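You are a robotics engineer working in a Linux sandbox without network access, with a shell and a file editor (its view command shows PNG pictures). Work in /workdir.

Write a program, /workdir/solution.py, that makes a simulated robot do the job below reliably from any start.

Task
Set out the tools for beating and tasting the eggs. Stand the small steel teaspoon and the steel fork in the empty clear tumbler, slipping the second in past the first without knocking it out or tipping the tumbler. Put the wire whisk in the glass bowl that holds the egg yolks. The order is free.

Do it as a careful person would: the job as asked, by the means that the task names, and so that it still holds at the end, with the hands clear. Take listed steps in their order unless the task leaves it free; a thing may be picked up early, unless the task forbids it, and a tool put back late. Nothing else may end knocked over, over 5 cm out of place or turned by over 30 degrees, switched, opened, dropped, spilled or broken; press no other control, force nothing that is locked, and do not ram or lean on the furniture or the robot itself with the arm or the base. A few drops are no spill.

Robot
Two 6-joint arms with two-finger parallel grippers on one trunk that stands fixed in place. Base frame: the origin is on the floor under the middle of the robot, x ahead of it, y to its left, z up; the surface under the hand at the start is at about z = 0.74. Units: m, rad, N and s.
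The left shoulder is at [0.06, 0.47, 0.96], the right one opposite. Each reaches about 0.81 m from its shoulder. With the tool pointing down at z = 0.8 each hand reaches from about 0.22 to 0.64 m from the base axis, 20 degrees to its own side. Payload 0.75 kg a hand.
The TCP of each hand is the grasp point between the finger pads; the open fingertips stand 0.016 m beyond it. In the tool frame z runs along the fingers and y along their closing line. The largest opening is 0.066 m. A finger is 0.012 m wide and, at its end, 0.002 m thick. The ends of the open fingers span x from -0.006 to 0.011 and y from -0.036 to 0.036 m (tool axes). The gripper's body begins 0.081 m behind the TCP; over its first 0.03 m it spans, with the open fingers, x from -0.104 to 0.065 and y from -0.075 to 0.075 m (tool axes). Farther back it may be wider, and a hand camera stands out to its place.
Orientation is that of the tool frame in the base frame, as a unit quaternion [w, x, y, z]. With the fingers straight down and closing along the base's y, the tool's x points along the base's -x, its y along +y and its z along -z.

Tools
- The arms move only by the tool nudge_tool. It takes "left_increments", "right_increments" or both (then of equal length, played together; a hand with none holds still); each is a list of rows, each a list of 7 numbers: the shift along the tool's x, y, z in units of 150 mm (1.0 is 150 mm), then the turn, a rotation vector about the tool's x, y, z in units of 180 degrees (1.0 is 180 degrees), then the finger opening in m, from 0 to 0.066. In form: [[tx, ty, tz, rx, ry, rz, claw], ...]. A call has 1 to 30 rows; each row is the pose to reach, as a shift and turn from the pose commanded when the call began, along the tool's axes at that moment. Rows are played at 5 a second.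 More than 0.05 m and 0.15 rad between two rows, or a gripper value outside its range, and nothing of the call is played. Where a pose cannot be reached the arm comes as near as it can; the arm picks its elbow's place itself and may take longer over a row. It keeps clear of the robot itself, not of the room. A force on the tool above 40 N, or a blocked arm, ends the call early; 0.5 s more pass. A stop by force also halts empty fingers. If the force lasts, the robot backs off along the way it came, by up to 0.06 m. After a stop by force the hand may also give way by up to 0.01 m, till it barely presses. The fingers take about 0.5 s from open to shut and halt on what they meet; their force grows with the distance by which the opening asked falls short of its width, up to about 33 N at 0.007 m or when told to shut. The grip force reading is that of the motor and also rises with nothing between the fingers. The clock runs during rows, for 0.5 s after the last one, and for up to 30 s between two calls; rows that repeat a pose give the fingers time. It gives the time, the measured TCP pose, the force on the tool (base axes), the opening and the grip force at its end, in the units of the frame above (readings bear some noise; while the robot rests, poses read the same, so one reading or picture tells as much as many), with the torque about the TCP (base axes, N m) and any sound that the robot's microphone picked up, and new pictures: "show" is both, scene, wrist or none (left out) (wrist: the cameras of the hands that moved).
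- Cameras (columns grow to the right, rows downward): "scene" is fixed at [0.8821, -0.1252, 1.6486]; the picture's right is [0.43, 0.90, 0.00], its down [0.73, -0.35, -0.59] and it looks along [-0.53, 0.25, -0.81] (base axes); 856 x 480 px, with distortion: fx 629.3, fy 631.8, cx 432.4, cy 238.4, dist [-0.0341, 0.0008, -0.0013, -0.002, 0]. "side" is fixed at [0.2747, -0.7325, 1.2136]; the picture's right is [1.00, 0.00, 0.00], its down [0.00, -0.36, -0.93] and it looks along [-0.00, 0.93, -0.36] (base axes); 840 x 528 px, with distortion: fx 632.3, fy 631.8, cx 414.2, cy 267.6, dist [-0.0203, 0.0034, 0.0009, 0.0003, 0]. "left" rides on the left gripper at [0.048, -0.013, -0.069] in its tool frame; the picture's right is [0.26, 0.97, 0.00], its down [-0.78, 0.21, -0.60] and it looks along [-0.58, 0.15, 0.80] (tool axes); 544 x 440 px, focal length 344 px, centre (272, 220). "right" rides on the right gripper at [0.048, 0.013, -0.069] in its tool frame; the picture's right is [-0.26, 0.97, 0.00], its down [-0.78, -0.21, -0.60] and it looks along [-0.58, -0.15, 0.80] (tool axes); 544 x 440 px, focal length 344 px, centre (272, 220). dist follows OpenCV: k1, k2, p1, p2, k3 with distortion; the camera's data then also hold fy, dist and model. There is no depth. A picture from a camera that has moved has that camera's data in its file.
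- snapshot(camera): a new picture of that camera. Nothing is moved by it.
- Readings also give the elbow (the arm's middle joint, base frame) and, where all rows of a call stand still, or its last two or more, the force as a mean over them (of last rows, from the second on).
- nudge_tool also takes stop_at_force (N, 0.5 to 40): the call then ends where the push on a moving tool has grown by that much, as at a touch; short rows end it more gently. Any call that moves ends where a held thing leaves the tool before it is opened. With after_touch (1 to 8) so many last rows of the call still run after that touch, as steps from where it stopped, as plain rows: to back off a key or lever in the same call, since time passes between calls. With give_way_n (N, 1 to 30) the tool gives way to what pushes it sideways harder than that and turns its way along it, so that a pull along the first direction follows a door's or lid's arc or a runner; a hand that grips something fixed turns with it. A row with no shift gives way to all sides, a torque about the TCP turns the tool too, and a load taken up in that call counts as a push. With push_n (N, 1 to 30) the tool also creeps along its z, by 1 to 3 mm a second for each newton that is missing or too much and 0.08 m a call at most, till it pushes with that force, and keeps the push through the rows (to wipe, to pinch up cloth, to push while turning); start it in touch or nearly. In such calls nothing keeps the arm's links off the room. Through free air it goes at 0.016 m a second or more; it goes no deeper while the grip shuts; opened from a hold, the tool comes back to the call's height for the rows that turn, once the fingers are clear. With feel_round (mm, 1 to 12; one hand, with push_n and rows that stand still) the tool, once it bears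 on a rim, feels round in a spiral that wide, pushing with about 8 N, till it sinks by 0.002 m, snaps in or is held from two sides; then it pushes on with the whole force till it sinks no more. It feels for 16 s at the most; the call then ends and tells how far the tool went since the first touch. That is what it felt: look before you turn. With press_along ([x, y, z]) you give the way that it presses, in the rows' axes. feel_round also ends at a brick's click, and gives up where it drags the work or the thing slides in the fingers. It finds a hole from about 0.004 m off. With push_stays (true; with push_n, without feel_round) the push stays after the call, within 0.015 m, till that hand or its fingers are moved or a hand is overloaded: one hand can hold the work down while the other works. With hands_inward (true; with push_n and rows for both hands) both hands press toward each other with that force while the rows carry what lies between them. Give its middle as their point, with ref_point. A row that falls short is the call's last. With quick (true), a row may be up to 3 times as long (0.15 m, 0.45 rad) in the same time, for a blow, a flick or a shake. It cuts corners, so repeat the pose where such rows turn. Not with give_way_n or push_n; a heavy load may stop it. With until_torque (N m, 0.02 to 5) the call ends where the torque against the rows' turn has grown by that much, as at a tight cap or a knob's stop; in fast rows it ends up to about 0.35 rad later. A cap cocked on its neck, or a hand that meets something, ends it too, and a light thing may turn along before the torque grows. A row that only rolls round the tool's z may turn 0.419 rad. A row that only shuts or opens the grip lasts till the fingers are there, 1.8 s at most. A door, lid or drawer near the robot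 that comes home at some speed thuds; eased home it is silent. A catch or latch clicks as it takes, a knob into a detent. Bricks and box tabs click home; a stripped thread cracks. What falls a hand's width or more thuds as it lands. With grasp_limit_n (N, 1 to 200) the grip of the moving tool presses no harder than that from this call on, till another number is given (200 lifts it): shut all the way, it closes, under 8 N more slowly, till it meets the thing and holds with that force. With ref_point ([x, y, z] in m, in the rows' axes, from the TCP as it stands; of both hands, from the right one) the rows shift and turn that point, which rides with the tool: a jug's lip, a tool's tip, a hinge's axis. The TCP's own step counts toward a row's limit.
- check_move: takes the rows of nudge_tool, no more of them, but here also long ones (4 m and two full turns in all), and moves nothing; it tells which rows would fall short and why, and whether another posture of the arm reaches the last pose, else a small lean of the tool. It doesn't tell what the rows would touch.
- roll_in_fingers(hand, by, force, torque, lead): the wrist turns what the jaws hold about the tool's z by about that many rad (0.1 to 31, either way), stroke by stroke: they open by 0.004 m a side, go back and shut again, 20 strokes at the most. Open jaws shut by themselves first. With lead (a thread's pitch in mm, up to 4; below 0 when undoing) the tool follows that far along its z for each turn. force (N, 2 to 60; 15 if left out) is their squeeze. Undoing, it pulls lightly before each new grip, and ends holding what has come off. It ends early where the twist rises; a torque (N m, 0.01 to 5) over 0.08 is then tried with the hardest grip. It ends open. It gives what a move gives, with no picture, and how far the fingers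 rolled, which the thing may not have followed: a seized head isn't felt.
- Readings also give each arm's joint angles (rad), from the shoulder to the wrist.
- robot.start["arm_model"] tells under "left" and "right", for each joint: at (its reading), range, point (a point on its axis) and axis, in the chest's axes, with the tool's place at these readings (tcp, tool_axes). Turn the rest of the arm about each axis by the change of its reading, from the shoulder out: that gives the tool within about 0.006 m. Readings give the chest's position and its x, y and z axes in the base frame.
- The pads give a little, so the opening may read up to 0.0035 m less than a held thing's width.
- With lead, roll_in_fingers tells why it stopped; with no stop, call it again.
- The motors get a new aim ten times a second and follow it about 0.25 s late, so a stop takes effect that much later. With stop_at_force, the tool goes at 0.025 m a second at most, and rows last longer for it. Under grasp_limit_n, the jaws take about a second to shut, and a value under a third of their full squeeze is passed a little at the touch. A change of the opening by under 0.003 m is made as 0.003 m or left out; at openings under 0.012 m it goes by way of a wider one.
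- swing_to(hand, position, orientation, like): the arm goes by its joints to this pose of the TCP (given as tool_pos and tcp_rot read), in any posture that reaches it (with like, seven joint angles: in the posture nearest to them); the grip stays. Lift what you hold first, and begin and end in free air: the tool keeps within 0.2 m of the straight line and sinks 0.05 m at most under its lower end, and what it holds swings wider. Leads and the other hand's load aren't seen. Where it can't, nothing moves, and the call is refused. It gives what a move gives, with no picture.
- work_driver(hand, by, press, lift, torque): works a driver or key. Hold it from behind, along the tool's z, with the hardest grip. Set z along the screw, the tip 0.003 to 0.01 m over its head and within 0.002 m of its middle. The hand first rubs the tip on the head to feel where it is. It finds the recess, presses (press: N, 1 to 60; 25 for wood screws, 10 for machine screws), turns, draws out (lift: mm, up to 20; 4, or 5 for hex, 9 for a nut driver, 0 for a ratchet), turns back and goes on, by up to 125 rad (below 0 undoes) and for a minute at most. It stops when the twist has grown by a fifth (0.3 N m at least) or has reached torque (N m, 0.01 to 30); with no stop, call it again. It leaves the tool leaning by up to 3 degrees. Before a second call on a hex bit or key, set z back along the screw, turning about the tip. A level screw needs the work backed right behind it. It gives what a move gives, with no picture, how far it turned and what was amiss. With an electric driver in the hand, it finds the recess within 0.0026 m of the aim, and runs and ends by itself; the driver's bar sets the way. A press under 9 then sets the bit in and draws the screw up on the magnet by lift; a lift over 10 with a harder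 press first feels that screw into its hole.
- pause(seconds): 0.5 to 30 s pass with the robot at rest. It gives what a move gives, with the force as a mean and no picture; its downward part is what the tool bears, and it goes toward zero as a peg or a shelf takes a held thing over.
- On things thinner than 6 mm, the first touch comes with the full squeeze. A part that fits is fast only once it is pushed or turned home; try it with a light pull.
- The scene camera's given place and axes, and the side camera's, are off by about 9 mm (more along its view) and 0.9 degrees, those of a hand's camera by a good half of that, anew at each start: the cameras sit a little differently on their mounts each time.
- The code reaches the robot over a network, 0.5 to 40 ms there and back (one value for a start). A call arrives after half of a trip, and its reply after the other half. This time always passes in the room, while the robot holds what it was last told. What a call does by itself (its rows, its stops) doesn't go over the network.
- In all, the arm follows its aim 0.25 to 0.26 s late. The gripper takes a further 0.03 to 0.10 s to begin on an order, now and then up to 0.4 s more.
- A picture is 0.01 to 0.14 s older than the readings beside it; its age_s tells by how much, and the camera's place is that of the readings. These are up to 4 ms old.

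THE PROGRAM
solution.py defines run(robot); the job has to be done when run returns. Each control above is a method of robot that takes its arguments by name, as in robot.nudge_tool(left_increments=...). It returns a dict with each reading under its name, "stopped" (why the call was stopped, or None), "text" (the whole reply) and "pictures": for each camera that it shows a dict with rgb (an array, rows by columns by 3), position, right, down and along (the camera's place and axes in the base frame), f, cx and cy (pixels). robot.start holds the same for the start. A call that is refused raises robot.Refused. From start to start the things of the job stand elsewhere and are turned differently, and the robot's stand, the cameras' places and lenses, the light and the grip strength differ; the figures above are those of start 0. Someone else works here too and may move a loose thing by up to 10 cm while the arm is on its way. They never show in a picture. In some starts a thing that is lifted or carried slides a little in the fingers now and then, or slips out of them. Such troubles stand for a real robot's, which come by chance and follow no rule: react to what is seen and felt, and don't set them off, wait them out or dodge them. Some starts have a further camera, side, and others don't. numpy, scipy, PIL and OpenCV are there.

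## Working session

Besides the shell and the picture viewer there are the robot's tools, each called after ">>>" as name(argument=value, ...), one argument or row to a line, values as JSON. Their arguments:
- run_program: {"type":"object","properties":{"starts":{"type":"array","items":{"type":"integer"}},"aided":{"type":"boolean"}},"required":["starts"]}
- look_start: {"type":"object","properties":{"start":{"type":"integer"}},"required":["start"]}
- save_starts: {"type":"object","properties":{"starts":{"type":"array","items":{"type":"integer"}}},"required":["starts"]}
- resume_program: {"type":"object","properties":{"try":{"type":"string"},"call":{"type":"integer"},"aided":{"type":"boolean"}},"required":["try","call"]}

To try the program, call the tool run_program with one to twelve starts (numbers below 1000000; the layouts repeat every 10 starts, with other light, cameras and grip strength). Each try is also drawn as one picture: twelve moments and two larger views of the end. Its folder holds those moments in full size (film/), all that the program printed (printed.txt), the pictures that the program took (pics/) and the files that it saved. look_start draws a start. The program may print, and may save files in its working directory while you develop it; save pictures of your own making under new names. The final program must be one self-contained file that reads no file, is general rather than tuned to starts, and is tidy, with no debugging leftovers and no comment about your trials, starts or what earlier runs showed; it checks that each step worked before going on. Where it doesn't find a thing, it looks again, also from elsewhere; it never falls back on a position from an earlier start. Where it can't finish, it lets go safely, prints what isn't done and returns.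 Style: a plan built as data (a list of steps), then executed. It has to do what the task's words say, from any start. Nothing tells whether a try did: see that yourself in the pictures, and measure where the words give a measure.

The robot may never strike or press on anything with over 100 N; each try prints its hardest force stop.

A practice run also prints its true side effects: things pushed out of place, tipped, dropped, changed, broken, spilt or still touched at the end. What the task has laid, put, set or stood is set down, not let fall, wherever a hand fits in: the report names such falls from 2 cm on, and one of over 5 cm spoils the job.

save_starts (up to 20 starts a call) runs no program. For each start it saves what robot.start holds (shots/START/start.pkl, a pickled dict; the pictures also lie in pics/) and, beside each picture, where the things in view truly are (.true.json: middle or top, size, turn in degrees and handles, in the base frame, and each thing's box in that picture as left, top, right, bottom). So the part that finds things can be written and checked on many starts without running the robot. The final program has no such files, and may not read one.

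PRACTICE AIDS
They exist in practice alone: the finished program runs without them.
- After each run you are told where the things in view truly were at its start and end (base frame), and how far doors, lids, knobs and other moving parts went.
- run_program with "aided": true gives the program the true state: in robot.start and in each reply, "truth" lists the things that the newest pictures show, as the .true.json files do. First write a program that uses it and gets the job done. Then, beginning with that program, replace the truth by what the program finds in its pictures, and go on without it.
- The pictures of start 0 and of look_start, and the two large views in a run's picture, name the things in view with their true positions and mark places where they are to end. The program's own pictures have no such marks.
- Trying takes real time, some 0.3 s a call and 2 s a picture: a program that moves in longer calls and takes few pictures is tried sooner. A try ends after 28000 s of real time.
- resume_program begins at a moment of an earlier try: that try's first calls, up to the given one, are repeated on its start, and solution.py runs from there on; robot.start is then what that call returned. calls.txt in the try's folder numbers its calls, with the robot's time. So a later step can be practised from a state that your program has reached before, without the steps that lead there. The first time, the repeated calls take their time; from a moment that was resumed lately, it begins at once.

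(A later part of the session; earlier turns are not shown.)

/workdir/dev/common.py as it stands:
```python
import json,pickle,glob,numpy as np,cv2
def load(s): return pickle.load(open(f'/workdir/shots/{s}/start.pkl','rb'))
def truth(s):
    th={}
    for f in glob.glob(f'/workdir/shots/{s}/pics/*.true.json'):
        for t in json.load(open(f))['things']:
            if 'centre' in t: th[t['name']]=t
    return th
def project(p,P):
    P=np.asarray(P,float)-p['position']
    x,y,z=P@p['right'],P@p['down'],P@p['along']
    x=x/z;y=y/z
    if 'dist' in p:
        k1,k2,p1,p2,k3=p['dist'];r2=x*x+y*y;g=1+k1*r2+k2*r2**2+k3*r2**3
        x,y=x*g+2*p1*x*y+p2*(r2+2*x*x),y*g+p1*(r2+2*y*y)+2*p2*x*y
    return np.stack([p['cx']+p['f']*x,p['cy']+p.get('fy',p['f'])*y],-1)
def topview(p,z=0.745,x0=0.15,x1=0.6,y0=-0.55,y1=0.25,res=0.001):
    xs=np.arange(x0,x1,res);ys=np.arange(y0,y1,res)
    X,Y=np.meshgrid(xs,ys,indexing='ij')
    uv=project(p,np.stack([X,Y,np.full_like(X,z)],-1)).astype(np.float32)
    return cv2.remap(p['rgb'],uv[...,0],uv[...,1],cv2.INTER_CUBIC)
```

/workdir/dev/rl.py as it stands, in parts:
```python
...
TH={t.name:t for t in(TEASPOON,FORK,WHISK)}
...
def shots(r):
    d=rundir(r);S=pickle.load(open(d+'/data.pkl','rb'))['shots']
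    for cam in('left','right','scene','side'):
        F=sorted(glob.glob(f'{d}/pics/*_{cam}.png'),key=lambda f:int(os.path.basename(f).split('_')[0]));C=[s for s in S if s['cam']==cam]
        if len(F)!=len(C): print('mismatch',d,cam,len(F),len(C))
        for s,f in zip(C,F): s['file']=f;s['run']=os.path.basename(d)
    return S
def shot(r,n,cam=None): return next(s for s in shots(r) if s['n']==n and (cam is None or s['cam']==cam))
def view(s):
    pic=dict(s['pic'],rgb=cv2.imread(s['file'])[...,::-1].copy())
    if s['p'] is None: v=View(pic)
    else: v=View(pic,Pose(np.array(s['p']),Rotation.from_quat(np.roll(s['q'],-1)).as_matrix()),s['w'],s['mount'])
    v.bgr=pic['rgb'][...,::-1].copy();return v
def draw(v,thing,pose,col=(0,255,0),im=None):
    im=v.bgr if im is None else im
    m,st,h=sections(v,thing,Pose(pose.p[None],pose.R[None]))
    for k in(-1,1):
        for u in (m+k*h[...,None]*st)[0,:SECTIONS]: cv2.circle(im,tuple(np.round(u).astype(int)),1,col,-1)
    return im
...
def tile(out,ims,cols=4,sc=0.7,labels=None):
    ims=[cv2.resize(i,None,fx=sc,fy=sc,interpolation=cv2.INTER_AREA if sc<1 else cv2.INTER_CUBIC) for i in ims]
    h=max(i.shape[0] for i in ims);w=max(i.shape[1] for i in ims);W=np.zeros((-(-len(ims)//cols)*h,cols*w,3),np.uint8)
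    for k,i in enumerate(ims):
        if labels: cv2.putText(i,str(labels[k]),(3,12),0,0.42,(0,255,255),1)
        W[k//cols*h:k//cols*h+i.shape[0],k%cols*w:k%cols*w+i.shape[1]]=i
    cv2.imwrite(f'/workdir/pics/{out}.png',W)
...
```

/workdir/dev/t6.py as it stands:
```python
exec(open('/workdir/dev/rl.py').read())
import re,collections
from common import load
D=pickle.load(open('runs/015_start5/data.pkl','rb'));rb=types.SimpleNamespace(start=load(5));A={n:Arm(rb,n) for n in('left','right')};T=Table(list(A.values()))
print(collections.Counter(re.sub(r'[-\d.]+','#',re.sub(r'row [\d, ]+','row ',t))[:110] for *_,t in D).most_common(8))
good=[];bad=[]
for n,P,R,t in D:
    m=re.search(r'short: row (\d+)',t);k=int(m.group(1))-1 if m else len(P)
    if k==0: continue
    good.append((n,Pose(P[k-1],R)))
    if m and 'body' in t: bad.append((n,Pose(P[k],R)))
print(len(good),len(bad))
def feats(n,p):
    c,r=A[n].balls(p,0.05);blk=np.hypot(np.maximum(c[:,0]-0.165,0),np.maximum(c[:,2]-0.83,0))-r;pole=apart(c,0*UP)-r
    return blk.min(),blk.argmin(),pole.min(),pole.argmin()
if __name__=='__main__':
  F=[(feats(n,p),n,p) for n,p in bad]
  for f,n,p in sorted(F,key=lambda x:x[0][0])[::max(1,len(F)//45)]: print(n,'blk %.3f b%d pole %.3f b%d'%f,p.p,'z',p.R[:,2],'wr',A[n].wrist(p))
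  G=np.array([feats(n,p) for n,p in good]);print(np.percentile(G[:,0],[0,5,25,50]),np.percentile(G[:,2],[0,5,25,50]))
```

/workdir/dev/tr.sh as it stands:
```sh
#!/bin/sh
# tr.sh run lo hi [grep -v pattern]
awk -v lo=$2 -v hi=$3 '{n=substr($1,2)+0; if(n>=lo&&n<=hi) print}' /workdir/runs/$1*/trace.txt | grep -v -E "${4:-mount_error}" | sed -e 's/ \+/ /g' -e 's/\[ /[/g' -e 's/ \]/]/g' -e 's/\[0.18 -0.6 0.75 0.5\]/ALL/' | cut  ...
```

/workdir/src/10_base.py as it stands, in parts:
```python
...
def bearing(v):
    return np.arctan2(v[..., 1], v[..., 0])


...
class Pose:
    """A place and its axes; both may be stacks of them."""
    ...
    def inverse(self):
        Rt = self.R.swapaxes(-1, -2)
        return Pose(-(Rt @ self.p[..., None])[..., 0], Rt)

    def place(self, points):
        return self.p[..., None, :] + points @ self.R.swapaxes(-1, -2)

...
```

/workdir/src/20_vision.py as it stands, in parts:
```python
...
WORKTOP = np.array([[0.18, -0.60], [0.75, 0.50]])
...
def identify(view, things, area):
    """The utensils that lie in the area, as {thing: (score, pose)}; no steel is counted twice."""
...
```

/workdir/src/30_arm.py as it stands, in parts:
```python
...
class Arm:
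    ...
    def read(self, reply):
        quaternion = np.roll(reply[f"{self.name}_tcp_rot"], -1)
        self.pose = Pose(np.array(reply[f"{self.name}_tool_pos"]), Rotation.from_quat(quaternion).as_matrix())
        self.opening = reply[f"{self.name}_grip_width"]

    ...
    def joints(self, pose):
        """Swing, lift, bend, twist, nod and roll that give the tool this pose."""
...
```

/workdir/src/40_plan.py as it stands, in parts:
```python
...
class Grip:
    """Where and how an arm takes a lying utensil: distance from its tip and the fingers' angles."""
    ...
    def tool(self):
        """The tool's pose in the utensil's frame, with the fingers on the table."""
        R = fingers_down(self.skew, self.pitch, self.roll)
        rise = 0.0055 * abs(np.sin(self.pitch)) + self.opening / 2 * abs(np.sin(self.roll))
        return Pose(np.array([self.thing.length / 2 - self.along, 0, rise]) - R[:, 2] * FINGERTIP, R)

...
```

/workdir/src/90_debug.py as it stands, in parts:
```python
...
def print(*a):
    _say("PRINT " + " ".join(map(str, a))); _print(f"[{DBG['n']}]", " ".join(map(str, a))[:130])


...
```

```bash
cd /workdir; python3 - <<'E'
import sys;sys.path.insert(0,'dev')
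__name__='x';exec(open('dev/t6.py').read())
k=0
for n,P,R,t in D:
    m=re.search(r'short: row (\d+)',t)
    if m and 'body' not in t and int(m.group(1))>1:
        i=int(m.group(1))-1;k+=1
        if k<14: print(n,i,P[i],A[n].joints(Pose(P[i],R)).round(2),re.search(r'\(row \d+: ([^;]*)',t).group(1))
print(k,np.array(rb.start['arm_model']['right']['range']).tolist(),np.array(rb.start['arm_model']['left']['range']).tolist())
E
cat > dev/v4.py <<'E'
exec(open('/workdir/dev/rl.py').read())
for r in sys.argv[1:]:
  for s in shots(r):
    if s['load'] and s['cam']==s['load'][0]:
        t=s['truth'][s['load'][1]];v=Pose(np.array(s['p']),Rotation.from_quat(np.roll(s['q'],-1)).as_matrix())
        g=Grip(None,TH[s['load'][1]],*s['load'][2:]);e=v@g.tool().inverse();c=e.place(np.array([[0,0,{'teaspoon':0.007,'fork':0.011,'whisk':0.027}[s['load'][1]]]]))[0]
        print(r,s['n'],s['stack'][-1],s['load'][1],f"s={g.along:.3f} a={np.degrees(g.pitch):.0f} w={s['w']} exp tilt {-np.degrees(np.arcsin(e.R[2,0])):.0f} yaw {np.degrees(bearing(e.R[:,0])):.0f} true {t['tilt']} {t['yaw']} d_tool",((t['centre']-c)@v.R*1000).round())
E
python3 dev/v4.py 013_start1 013_start3 013_start4 013_start5 | awk '{k=$1 $3 $4; if(k!=p || $3!="deliver" || 1) print; p=k}' | cut -c11- | awk 'NR%1==0' | grep -v -E '^$' | head -120
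```

```text
[('every row is in reach', 161), ('right hand would fall short: row (row : joint # at its end (# is at the shoulder); short by # m and # rad; ano', 71), ("right hand would fall short: row (row : the arm would meet the robot's body; short by # m and # rad; no clear ", 64), ("left hand would fall short: row (row : the arm would meet the robot's body; short by # m and # rad; no clear p", 41), ('left hand would fall short: row (row : joint # at its end (# is at the shoulder); short by # m and # rad; anot', 23), ('left hand would fall short: row (row : joint # at its end (# is at the shoulder); short by # m and # rad; no c', 16), ('right hand would fall short: row (row : joint # at its end (# is at the shoulder); short by # m and # rad; no ', 14), ("right hand would fall short: row (row : the arm can't take that pose from this posture; short by # m and # rad", 6)]
301 104
right 16 [ 0.18  -0.061  1.071] [ 1.35 -0.11  2.03 -0.88  0.18 -2.2 ] joint 6 at its end (1 is at the shoulder)
right 9 [ 0.18  -0.102  0.848] [ 1.32  0.83  1.26 -0.13  1.58 -3.  ] joint 6 at its end (1 is at the shoulder)
right 10 [ 0.18  -0.057  0.899] [ 1.36  0.27  2.12 -1.98  0.17 -1.01] joint 4 at its end (1 is at the shoulder)
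right 15 [0.15  0.046 1.047] [ 1.46  0.24  1.79 -1.96  0.16 -1.11] joint 4 at its end (1 is at the shoulder)
right 9 [ 0.3   -0.025  1.071] [ 1.09  0.16  1.71 -0.18  0.25 -2.94] joint 6 at its end (1 is at the shoulder)
right 6 [ 0.19  -0.019  0.894] [ 1.36  0.39  1.99 -1.88  0.18 -1.1 ] joint 4 at its end (1 is at the shoulder)
right 23 [0.16  0.135 1.009] [ 1.42  0.58  1.58 -3.01  0.37 -0.11] joint 4 at its end (1 is at the shoulder)
right 16 [0.21  0.154 0.922] [ 1.36  0.82  1.48 -3.    0.49 -0.11] joint 4 at its end (1 is at the shoulder)
right 11 [0.26  0.125 0.867] [ 1.27  0.88  1.51 -3.01  0.47 -0.09] joint 4 at its end (1 is at the shoulder)
right 12 [ 0.27  -0.023  0.927] [ 1.15  0.38  1.98 -2.95  0.23 -0.16] joint 4 at its end (1 is at the shoulder)
right 16 [ 0.24  -0.052  1.037] [ 1.18  0.05  2.09 -2.92  0.21 -0.2 ] joint 4 at its end (1 is at the shoulder)
right 22 [0.17  0.108 0.991] [ 1.39  0.52  1.45 -0.12  0.25 -3.01] joint 6 at its end (1 is at the shoulder)
right 2 [ 0.26  -0.155  0.797] [ 1.02  0.46  2.25 -2.92  0.16  2.33] joint 6 at its end (1 is at the shoulder)
36 [[-3.05433, 3.05433], [-1.81514, 1.22173], [0.0, 0.0], [0.03491, 3.10669], [-3.05433, 3.05433], [-1.8326, 2.19911], [-3.05433, 3.05433]] [[-3.05433, 3.05433], [-1.81514, 1.22173], [0.0, 0.0], [0.03491, 3.10669], [-3.05433, 3.05433], [-1.8326, 2.19911], [-3.05433, 3.05433]]
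 68 pick teaspoon s=0.118 a=11 w=0.0081 exp tilt -0 yaw -6 true 2 -3.0 d_tool [ 9.  6. -4.]
 73 deliver teaspoon s=0.118 a=11 w=0.0081 exp tilt 73 yaw 179 true 71 -173.0 d_tool [ 1.  0. -5.]
 76 deliver teaspoon s=0.118 a=11 w=0.0081 exp tilt 73 yaw -179 true 71 -172.0 d_tool [ 0.  1. -5.]
 78 deliver teaspoon s=0.118 a=11 w=0.0081 exp tilt 73 yaw 179 true 71 -173.0 d_tool [ 0.  1. -5.]
 80 deliver teaspoon s=0.118 a=11 w=0.0081 exp tilt 73 yaw 179 true 71 -174.0 d_tool [-1.  1. -6.]
 109 pick fork s=0.160 a=11 w=0.0096 exp tilt -0 yaw -178 true 0 -177.0 d_tool [ 3. -1.  1.]
 114 deliver fork s=0.160 a=11 w=0.0096 exp tilt 73 yaw -101 true 74 -94.0 d_tool [ 6.  6. -3.]
 117 deliver fork s=0.160 a=11 w=0.0096 exp tilt 75 yaw -98 true 75 -90.0 d_tool [ 4.  7. -4.]
 119 deliver fork s=0.160 a=11 w=0.0096 exp tilt 73 yaw -98 true 73 -92.0 d_tool [ 2.  7. -4.]
 121 deliver fork s=0.160 a=11 w=0.0096 exp tilt 73 yaw -99 true 71 -93.0 d_tool [ 1.  6. -6.]
 144 pick whisk s=0.202 a=13 w=0.0178 exp tilt -0 yaw -102 true 0 -100.0 d_tool [12.  2. -1.]
 147 set_down whisk s=0.202 a=13 w=0.0178 exp tilt -0 yaw -60 true 0 -58.0 d_tool [13.  2. -2.]
 184 pick whisk s=0.246 a=24 w=0.0196 exp tilt -0 yaw -58 true 1 -58.0 d_tool [ 6.  1. -1.]
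 188 deliver whisk s=0.246 a=24 w=0.0196 exp tilt 33 yaw 0 true 33 -1.0 d_tool [ 6.  0. -2.]
 191 deliver whisk s=0.246 a=24 w=0.0196 exp tilt 32 yaw -0 true 31 -1.0 d_tool [ 6. -0. -1.]
 193 deliver whisk s=0.246 a=24 w=0.0196 exp tilt 32 yaw -0 true 32 -2.0 d_tool [ 7. -0. -1.]
 195 deliver whisk s=0.246 a=24 w=0.0196 exp tilt 33 yaw 0 true 33 -1.0 d_tool [ 6.  0. -2.]
 26 pick teaspoon s=0.114 a=13 w=0.0078 exp tilt 3 yaw -2 true 0 -2.0 d_tool [ 8. -9. -3.]
 30 deliver teaspoon s=0.114 a=13 w=0.0078 exp tilt 73 yaw -118 true 70 -113.0 d_tool [-3.  2. -7.]
 33 deliver teaspoon s=0.114 a=13 w=0.0078 exp tilt 72 yaw -115 true 69 -112.0 d_tool [-3.  1. -7.]
 35 deliver teaspoon s=0.114 a=13 w=0.0078 exp tilt 73 yaw -120 true 70 -116.0 d_tool [-4.  1. -8.]
 37 deliver teaspoon s=0.114 a=13 w=0.0078 exp tilt 73 yaw -121 true 69 -116.0 d_tool [-3.  2. -8.]
 63 pick fork s=0.156 a=13 w=0.0096 exp tilt 1 yaw -15 true 0 -15.0 d_tool [ 7. -9. -3.]
 68 deliver fork s=0.156 a=13 w=0.0096 exp tilt 74 yaw 173 true 73 177.0 d_tool [-0. 12. -9.]
 71 deliver fork s=0.156 a=13 w=0.0096 exp tilt 73 yaw 171 true 72 174.0 d_tool [-2. 12. -9.]
 73 deliver fork s=0.156 a=13 w=0.0096 exp tilt 73 yaw 170 true 72 173.0 d_tool [ -3.  12. -10.]
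 75 deliver fork s=0.156 a=13 w=0.0096 exp tilt 73 yaw 170 true 69 172.0 d_tool [ -4.  11. -11.]
 98 pick whisk s=0.201 a=3 w=0.017 exp tilt 0 yaw 30 true 4 30.0 d_tool [ 7. -4.  1.]
 101 set_down whisk s=0.201 a=3 w=0.017 exp tilt 0 yaw -60 true 7 -61.0 d_tool [ 0. -1. -2.]
 134 pick whisk s=0.239 a=12 w=0.0192 exp tilt 3 yaw -60 true 0 -61.0 d_tool [  4. -10.  -7.]
 138 deliver whisk s=0.239 a=12 w=0.0192 exp tilt 34 yaw 0 true 29 0.0 d_tool [ 8. -0. -7.]
 141 deliver whisk s=0.239 a=12 w=0.0192 exp tilt 32 yaw 0 true 27 -1.0 d_tool [ 8. -1. -6.]
 143 deliver whisk s=0.239 a=12 w=0.0192 exp tilt 32 yaw -0 true 27 -1.0 d_tool [ 8. -1. -7.]
 145 deliver whisk s=0.239 a=12 w=0.0192 exp tilt 33 yaw 0 true 28 -1.0 d_tool [ 8. -1. -7.]
 44 pick teaspoon s=0.066 a=-15 w=0.0046 exp tilt -3 yaw -132 true 0 -136.0 d_tool [-2.  2. -2.]
 47 set_down teaspoon s=0.066 a=-15 w=0.0046 exp tilt -0 yaw -105 true 3 -108.0 d_tool [-2.  2. -3.]
 86 pick teaspoon s=0.111 a=22 w=0.0073 exp tilt 3 yaw -103 true 5 -105.0 d_tool [ 3. -2. -1.]
 90 deliver teaspoon s=0.111 a=22 w=0.0073 exp tilt 74 yaw 179 true 71 176.0 d_tool [ 7.  6. -7.]
 93 deliver teaspoon s=0.111 a=22 w=0.0073 exp tilt 73 yaw 179 true 70 177.0 d_tool [ 6.  6. -7.]
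 95 deliver teaspoon s=0.111 a=22 w=0.0073 exp tilt 73 yaw -179 true 70 178.0 d_tool [ 6.  7. -7.]
 97 deliver teaspoon s=0.111 a=22 w=0.0073 exp tilt 73 yaw -179 true 69 178.0 d_tool [ 5.  7. -9.]
 124 pick fork s=0.154 a=3 w=0.0095 exp tilt 3 yaw 11 true 0 13.0 d_tool [ 5.  7. -1.]
 128 deliver fork s=0.154 a=3 w=0.0095 exp tilt 74 yaw -100 true 72 -96.0 d_tool [-4. -1. -1.]
 131 deliver fork s=0.154 a=3 w=0.0095 exp tilt 73 yaw -101 true 70 -98.0 d_tool [-5. -1. -1.]
 133 deliver fork s=0.154 a=3 w=0.0095 exp tilt 73 yaw -100 true 69 -97.0 d_tool [-5. -2. -3.]
 135 deliver fork s=0.154 a=3 w=0.0095 exp tilt 73 yaw -99 true 69 -96.0 d_tool [-7. -2. -3.]
 162 pick whisk s=0.199 a=3 w=0.0174 exp tilt 4 yaw -18 true 0 -18.0 d_tool [ 8.  5. -3.]
 165 set_down whisk s=0.199 a=3 w=0.0174 exp tilt 0 yaw -45 true 3 -45.0 d_tool [12.  3. -2.]
 197 pick whisk s=0.224 a=11 w=0.0193 exp tilt -2 yaw -42 true 1 -45.0 d_tool [-9. -9.  4.]
 201 deliver whisk s=0.224 a=11 w=0.0193 exp tilt 34 yaw 0 true 34 -2.0 d_tool [-7. -1.  4.]
 204 deliver whisk s=0.224 a=11 w=0.0193 exp tilt 32 yaw -0 true 32 -3.0 d_tool [-7. -2.  4.]
 206 deliver whisk s=0.224 a=11 w=0.0193 exp tilt 32 yaw -0 true 32 -3.0 d_tool [-7. -2.  3.]
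 208 deliver whisk s=0.224 a=11 w=0.0193 exp tilt 33 yaw 0 true 30 -2.0 d_tool [-8. -2. -1.]
 29 pick teaspoon s=0.110 a=12 w=0.0077 exp tilt -0 yaw 108 true 0 111.0 d_tool [4. 4. 4.]
 33 deliver teaspoon s=0.110 a=12 w=0.0073 exp tilt 74 yaw -151 true 83 -131.0 d_tool [11. -8.  5.]
 36 deliver teaspoon s=0.110 a=12 w=0.0073 exp tilt 74 yaw -152 true 82 -134.0 d_tool [11. -9.  5.]
 38 deliver teaspoon s=0.110 a=12 w=0.0073 exp tilt 73 yaw -150 true 82 -132.0 d_tool [ 11. -10.   4.]
 40 deliver teaspoon s=0.110 a=12 w=0.0073 exp tilt 74 yaw -151 true 81 -135.0 d_tool [  9. -11.   3.]
 107 pick fork s=0.157 a=2 w=0.0095 exp tilt -0 yaw -174 true 0 -170.0 d_tool [6. 5. 2.]
 112 deliver fork s=0.157 a=2 w=0.0095 exp tilt 73 yaw -68 true 82 -56.0 d_tool [-1. -8. 20.]
 115 deliver fork s=0.157 a=2 w=0.0095 exp tilt 73 yaw -70 true 82 -60.0 d_tool [-0. -9. 20.]
 117 deliver fork s=0.157 a=2 w=0.0095 exp tilt 74 yaw -70 true 81 -61.0 d_tool [  0. -11.  18.]
 119 deliver fork s=0.157 a=2 w=0.008 exp tilt 75 yaw -67 true 74 -61.0 d_tool [ 25. -12.  12.]
 141 pick whisk s=0.204 a=11 w=0.0178 exp tilt -1 yaw -4 true 7 -1.0 d_tool [8. 9. 0.]
 144 set_down whisk s=0.204 a=11 w=0.0178 exp tilt 0 yaw -60 true 14 -57.0 d_tool [ 7.  7. 11.]
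 179 pick whisk s=0.229 a=24 w=0.0196 exp tilt -0 yaw -64 true 2 -58.0 d_tool [ 0. 20. -1.]
 183 deliver whisk s=0.229 a=24 w=0.0196 exp tilt 34 yaw 0 true 34 1.0 d_tool [3. 1. 3.]
 186 deliver whisk s=0.229 a=24 w=0.0196 exp tilt 32 yaw 0 true 33 2.0 d_tool [2. 1. 2.]
 188 deliver whisk s=0.229 a=24 w=0.0196 exp tilt 32 yaw -0 true 32 2.0 d_tool [2. 3. 2.]
 190 deliver whisk s=0.229 a=24 w=0.0196 exp tilt 33 yaw -0 true 34 2.0 d_tool [2. 3. 2.]
```

```bash
cd /workdir; cat > dev/v5.py <<'E'
exec(open('/workdir/dev/rl.py').read())
ims=[];lab=[]
for a in sys.argv[1:]:
  r,*ns=a.split(',')
  for n in ns:
    s=shot(r,int(n));v=view(s)
    if s['load']:
        g=Grip(None,TH[s['load'][1]],*s['load'][2:]);draw(v,g.thing,v.tool@g.tool().inverse())
    ims.append(v.bgr);lab.append(f'{r[4:]} {n}')
tile('m1',ims,cols=4,sc=0.75,labels=lab)
E
python3 dev/v5.py 013_start5,29,33,44,87,107,112,117,122 013_start3,30,68 013_start4,90,128
```

```text
Traceback (most recent call last):
  File "/workdir/dev/v5.py", line 6, in <module>
    s=shot(r,int(n));v=view(s)
  File "<string>", line 13, in shot
StopIteration
```

View /workdir/pics/m1.png

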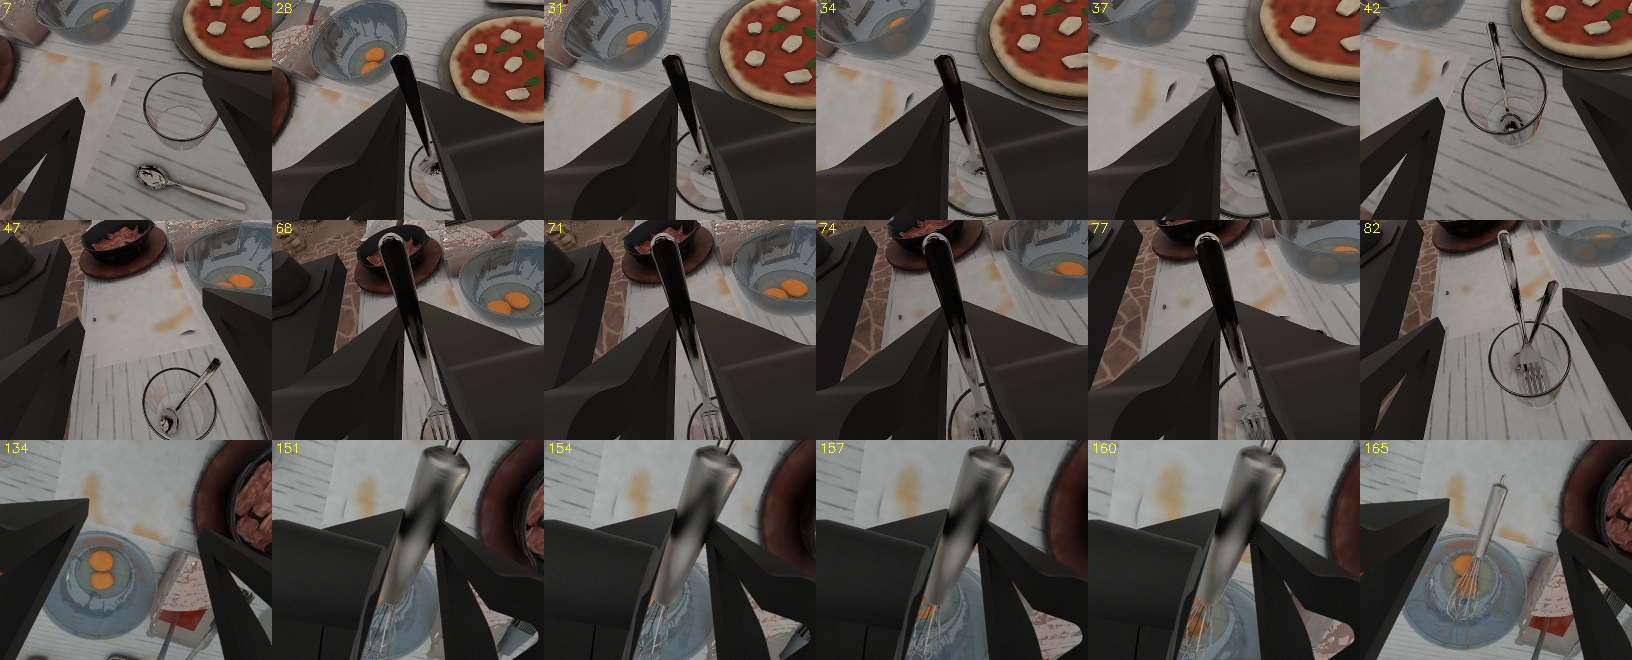

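```bash
cd /workdir; python3 dev/v5.py 013_start5,29,33,44,87,107,112,117,123 013_start3,30,68 013_start4,90,128 && echo ok
```

```text
ok
```

View /workdir/pics/m1.png

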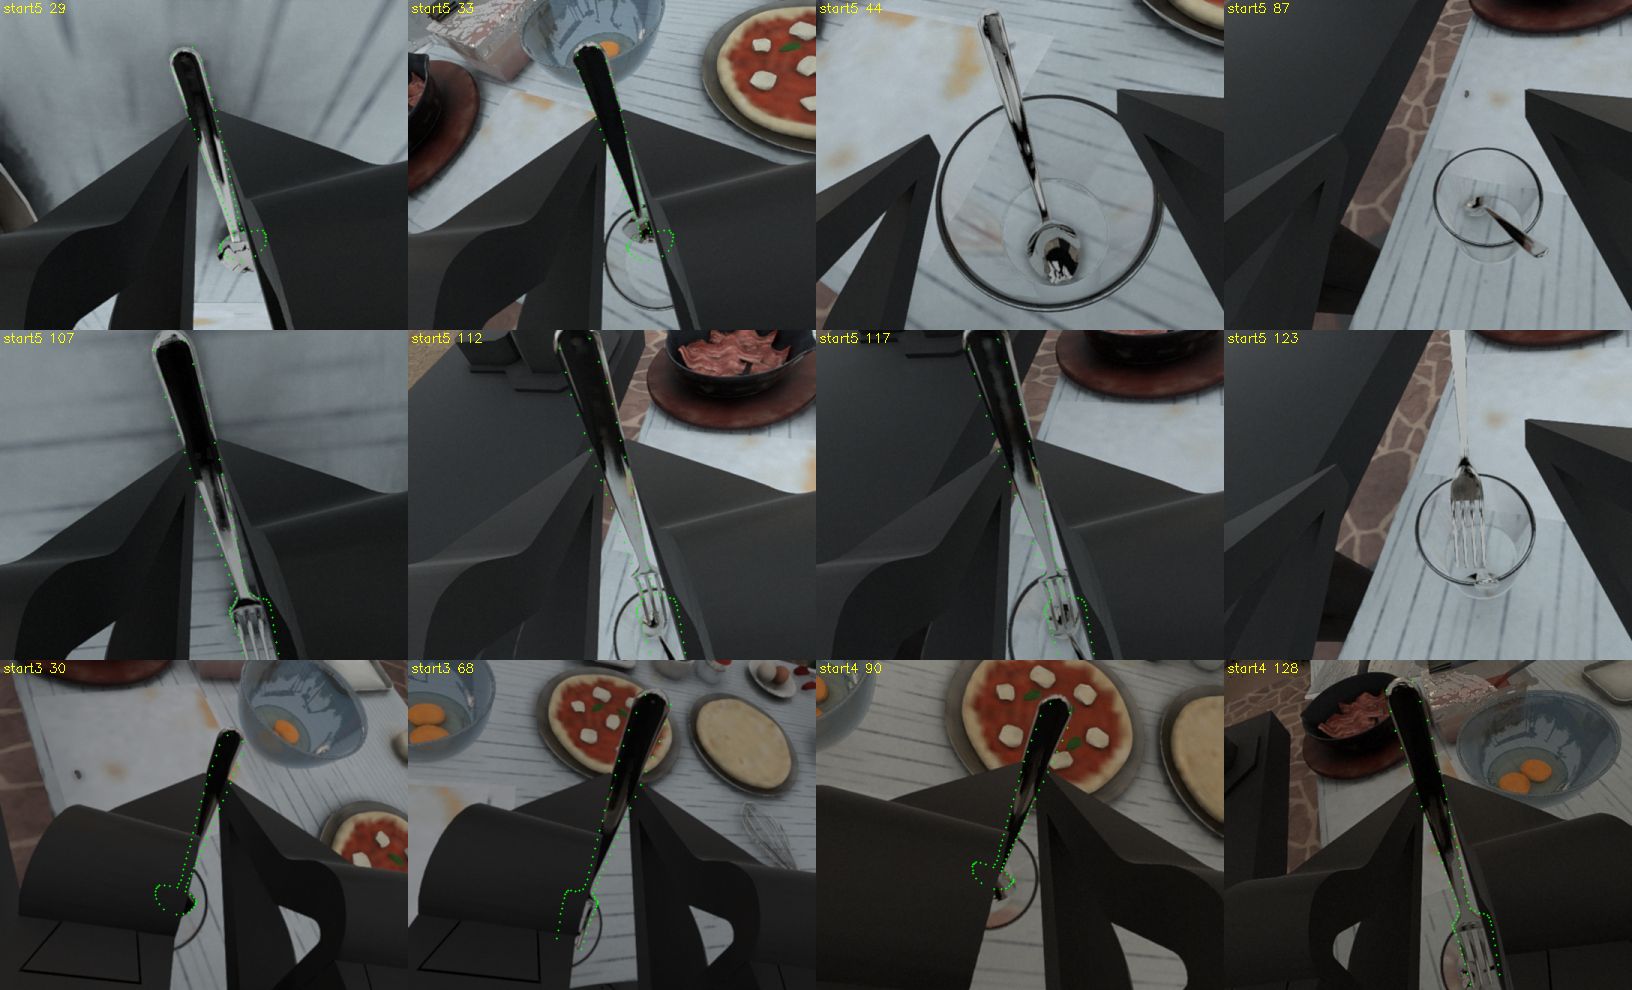

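```bash
cd /workdir; cat > dev/v6.py <<'E'
exec(open('/workdir/dev/rl.py').read())
ims=[];lab=[]
for a in sys.argv[2:]:
  r,*ns=a.split(',')
  for n in ns:
    s=shot(r,int(n));v=view(s);th=[TH[k] for k in sys.argv[1].split(',')];o=''
    for t,(sc,p) in identify(v,th,WORKTOP).items(): draw(v,t,p);o+=f' {t.name[:2]} {sc:.2f}'
    ims.append(v.bgr);lab.append(f'{r[4:]} {n}'+o)
tile('m1',ims,cols=4,sc=0.7,labels=lab)
E
python3 dev/v6.py whisk 013_start2,284,287,289,292,295,301,304 013_start5,81,83,125 && echo ok; grep -h "TRUE whisk" runs/013_start2/trace.txt | head -3;  dev/tr.sh 013_start2 160 185 "mount|TRUE fork|TRUE tea|steer"; dev/tr.sh 013_start1 8 36
```

```text
ok
[0 0s]    TRUE whisk [0.29, -0.331, 0.767] yaw -86.0 tilt 0
[25 107s]      TRUE whisk [0.276, -0.416, 0.767] yaw -87.0 tilt 0
[202 390s]      TRUE whisk [0.275, -0.428, 0.82] yaw -86.0 tilt 2
[164 336s] right.touch_down p=[0.357 -0.273 0.757] lag=[1. -1. 4.] w=0.032 F=[-9.6, -6.9, 13.1] (0.757)
[165 337s] refit(fork, <[0.355 -0.212 0.742] yaw90 sl-0>) -> (0.968, <[0.355 -0.211 0.742] yaw90 sl-1>) [0.2s]
[166 338s] right.set_fingers p=[0.359 -0.273 0.758] lag=[2. -0. 4.] w=0.0097 F=[-8.1, -5.2, 7.7] (0.000)
[168 340s] deliver(tumbler, E(az-90), [0.343 0.059 0.829])
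[168 340s] travel(right, <[0.337 0.088 1.047] yaw90 sl60>)
[180 359s] right.set_fingers p=[0.339 0.087 0.905] lag=[2. 1. 8.] w=0.0338 F=[-1.9, -2.0, 1.6] (0.034)
[182 363s] right.set_fingers p=[0.337 0.035 0.936] lag=[2. 1. -17.] w=0.0658 F=[1.1, 0.3, 0.3] (0.066)
[183 364s] put(whisk, bowl of yolks)
[183 364s] direct(whisk, bowl of yolks) -> (-2.720, G(left whisk s=0.240 a=32 r=0 k=0), E(az0)) [0.2s]
[183 364s] stopover(whisk, bowl of yolks, ((0.997, G(right whisk s=0.200 a=12 r=0 k=0)), () -> (0.945, G(right whisk s=0.200 a=12 r=0 k=0), <[0.305 -0.2 0.74] yaw-90 sl0>) [3.5s]
[183 364s] pick(G(right whisk s=0.200 a=12 r=0 k=0))
[183 364s] travel(right, <[0.263 -0.276 0.867] yaw95 sl-12>)
[185 372s] identify((whisk), [0.101 -0.555 0.441 -0.215]) -> {whisk:(0.858, <[0.279 -0.426 0.743] yaw-85 sl0>)} [2.2s]
[185 372s] travel(right, <[0.27 -0.317 0.867] yaw95 sl-12>)
[9 29s] identify((teaspoon, fork, whisk), ALL) -> {teaspoon:(0.682, <[0.397 -0.098 0.736] yaw-2 sl0>), fork:(0.873, <[0.316 -0.172 0.737] yaw-179 sl0>), whisk:(0.801, <[0.386 -0.351 0.737] yaw-101 sl0
[9 29s] travel(left, <[0.3 0.52 1.08] yaw180 sl-0>)
[10 37s] travel(right, <[0.44 -0.323 1.003] yaw-90 sl-0>)
[12 41s] identify((teaspoon, fork, whisk), ALL) -> {} [6.1s]
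[12 41s] travel(right, <[0.3 -0.52 1.08] yaw180 sl-0>)
[13 50s] travel(left, <[0.44 0.403 1.003] yaw90 sl-0>)
[15 54s] identify((teaspoon, fork, whisk), ALL) -> {teaspoon:(0.832, <[0.393 -0.085 0.737] yaw-4 sl0>), whisk:(0.743, <[0.392 -0.287 0.742] yaw83 sl0>)} [5.9s]
[15 54s] travel(left, <[0.3 0.52 1.08] yaw180 sl-0>)
[16 63s] travel(right, <[0.38 -0.603 1.003] yaw-90 sl-0>)
[18 67s] identify((teaspoon, fork, whisk), ALL) -> {fork:(0.860, <[0.329 -0.174 0.74] yaw179 sl0>), whisk:(0.920, <[0.397 -0.351 0.737] yaw-102 sl0>)} [5.7s]
[18 67s] travel(right, <[0.3 -0.52 1.08] yaw180 sl-0>)
[19 75s] travel(left, <[0.36 0.103 1.003] yaw90 sl-0>)
[21 80s] identify((teaspoon, fork, whisk), ALL) -> {teaspoon:(0.865, <[0.401 -0.099 0.741] yaw-2 sl0>), fork:(0.857, <[0.322 -0.176 0.74] yaw-179 sl0>), whisk:(0.827, <[0.392 -0.363 0.736] yaw-101 sl0
[21 80s] survey -> (tumbler, bowl of yolks, teaspoon, fork)
[21 80s] put(teaspoon, tumbler)
[21 80s] direct(teaspoon, tumbler) -> (0.945, G(right teaspoon s=0.113 a=22 r=0 k=0), E(az180)) [0.2s]
[21 80s] sight(G(right teaspoon s=0.113 a=22 r=0 k=0), tumbler, E(az180))
[21 80s] travel(left, <[0.3 0.52 1.08] yaw180 sl-0>)
[22 88s] travel(right, <[0.348 0.022 0.973] yaw-0 sl51>)
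[25 96s] right.steer p=[0.35 0.028 0.938] lag=[3. -0. 7.] w=0.0659 F=[0.2, 1.4, 5.2] err [1.437 5.735 4.233] 0.2deg
[26 97s] find_vessel(tumbler, [0.318 -0.038 0.438 0.082]) -> ([0.393 0.021 0.83], 1.000) [0.1s]
[26 97s] sight -> [0.393 0.021 0.83]
[26 97s] pick(G(right teaspoon s=0.113 a=22 r=0 k=0))
[26 97s] travel(right, <[0.303 -0.096 0.867] yaw178 sl-22>)
[29 104s] identify((teaspoon, fork, whisk), [0.231 -0.269 0.571 0.071]) -> {teaspoon:(0.872, <[0.408 -0.109 0.742] yaw-2 sl0>), fork:(0.749, <[0.326 -0.185 0.747] yaw-179 sl0>)} [4.5s]
[30 110s] right.steer p=[0.33 -0.1 0.829] lag=[2. 4. 9.] w=0.0659 F=[-0.8, 2.5, 5.8] err [1.182 5.582 19.917] 2.4deg
[31 111s] refit(teaspoon, <[0.408 -0.109 0.742] yaw-2 sl0>) -> (0.909, <[0.403 -0.106 0.743] yaw-2 sl5>) [0.1s]
[32 113s] TRUE teaspoon [0.327, -0.06, 0.747] yaw -3.0 tilt 1
[32 113s] right.steer p=[0.35 -0.108 0.768] lag=[-0. 1. 6.] w=0.0329 F=[-5.8, -10.0, 7.1] err [-2.345 -2.705 -1.924] 0.7deg
[33 113s] TRUE teaspoon [0.327, -0.061, 0.747] yaw -3.0 tilt 5
[33 113s] refit(teaspoon, <[0.403 -0.106 0.743] yaw-2 sl5>) -> (0.484, <[0.414 -0.085 0.758] yaw2 sl-0>) [0.1s]
[33 113s] PRINT teaspoon: the teaspoon is no longer there
[34 115s] survey()
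[35 115s] find_vessel(tumbler, ALL) -> ([0.383 0.021 0.837], 1.000) [1.0s]
[35 115s] find_vessel(bowl of yolks, ALL) -> ([0.589 0.209 0.841], 0.948) [0.2s]
[35 115s] travel(right, <[0.36 -0.203 1.003] yaw-90 sl-0>)
```

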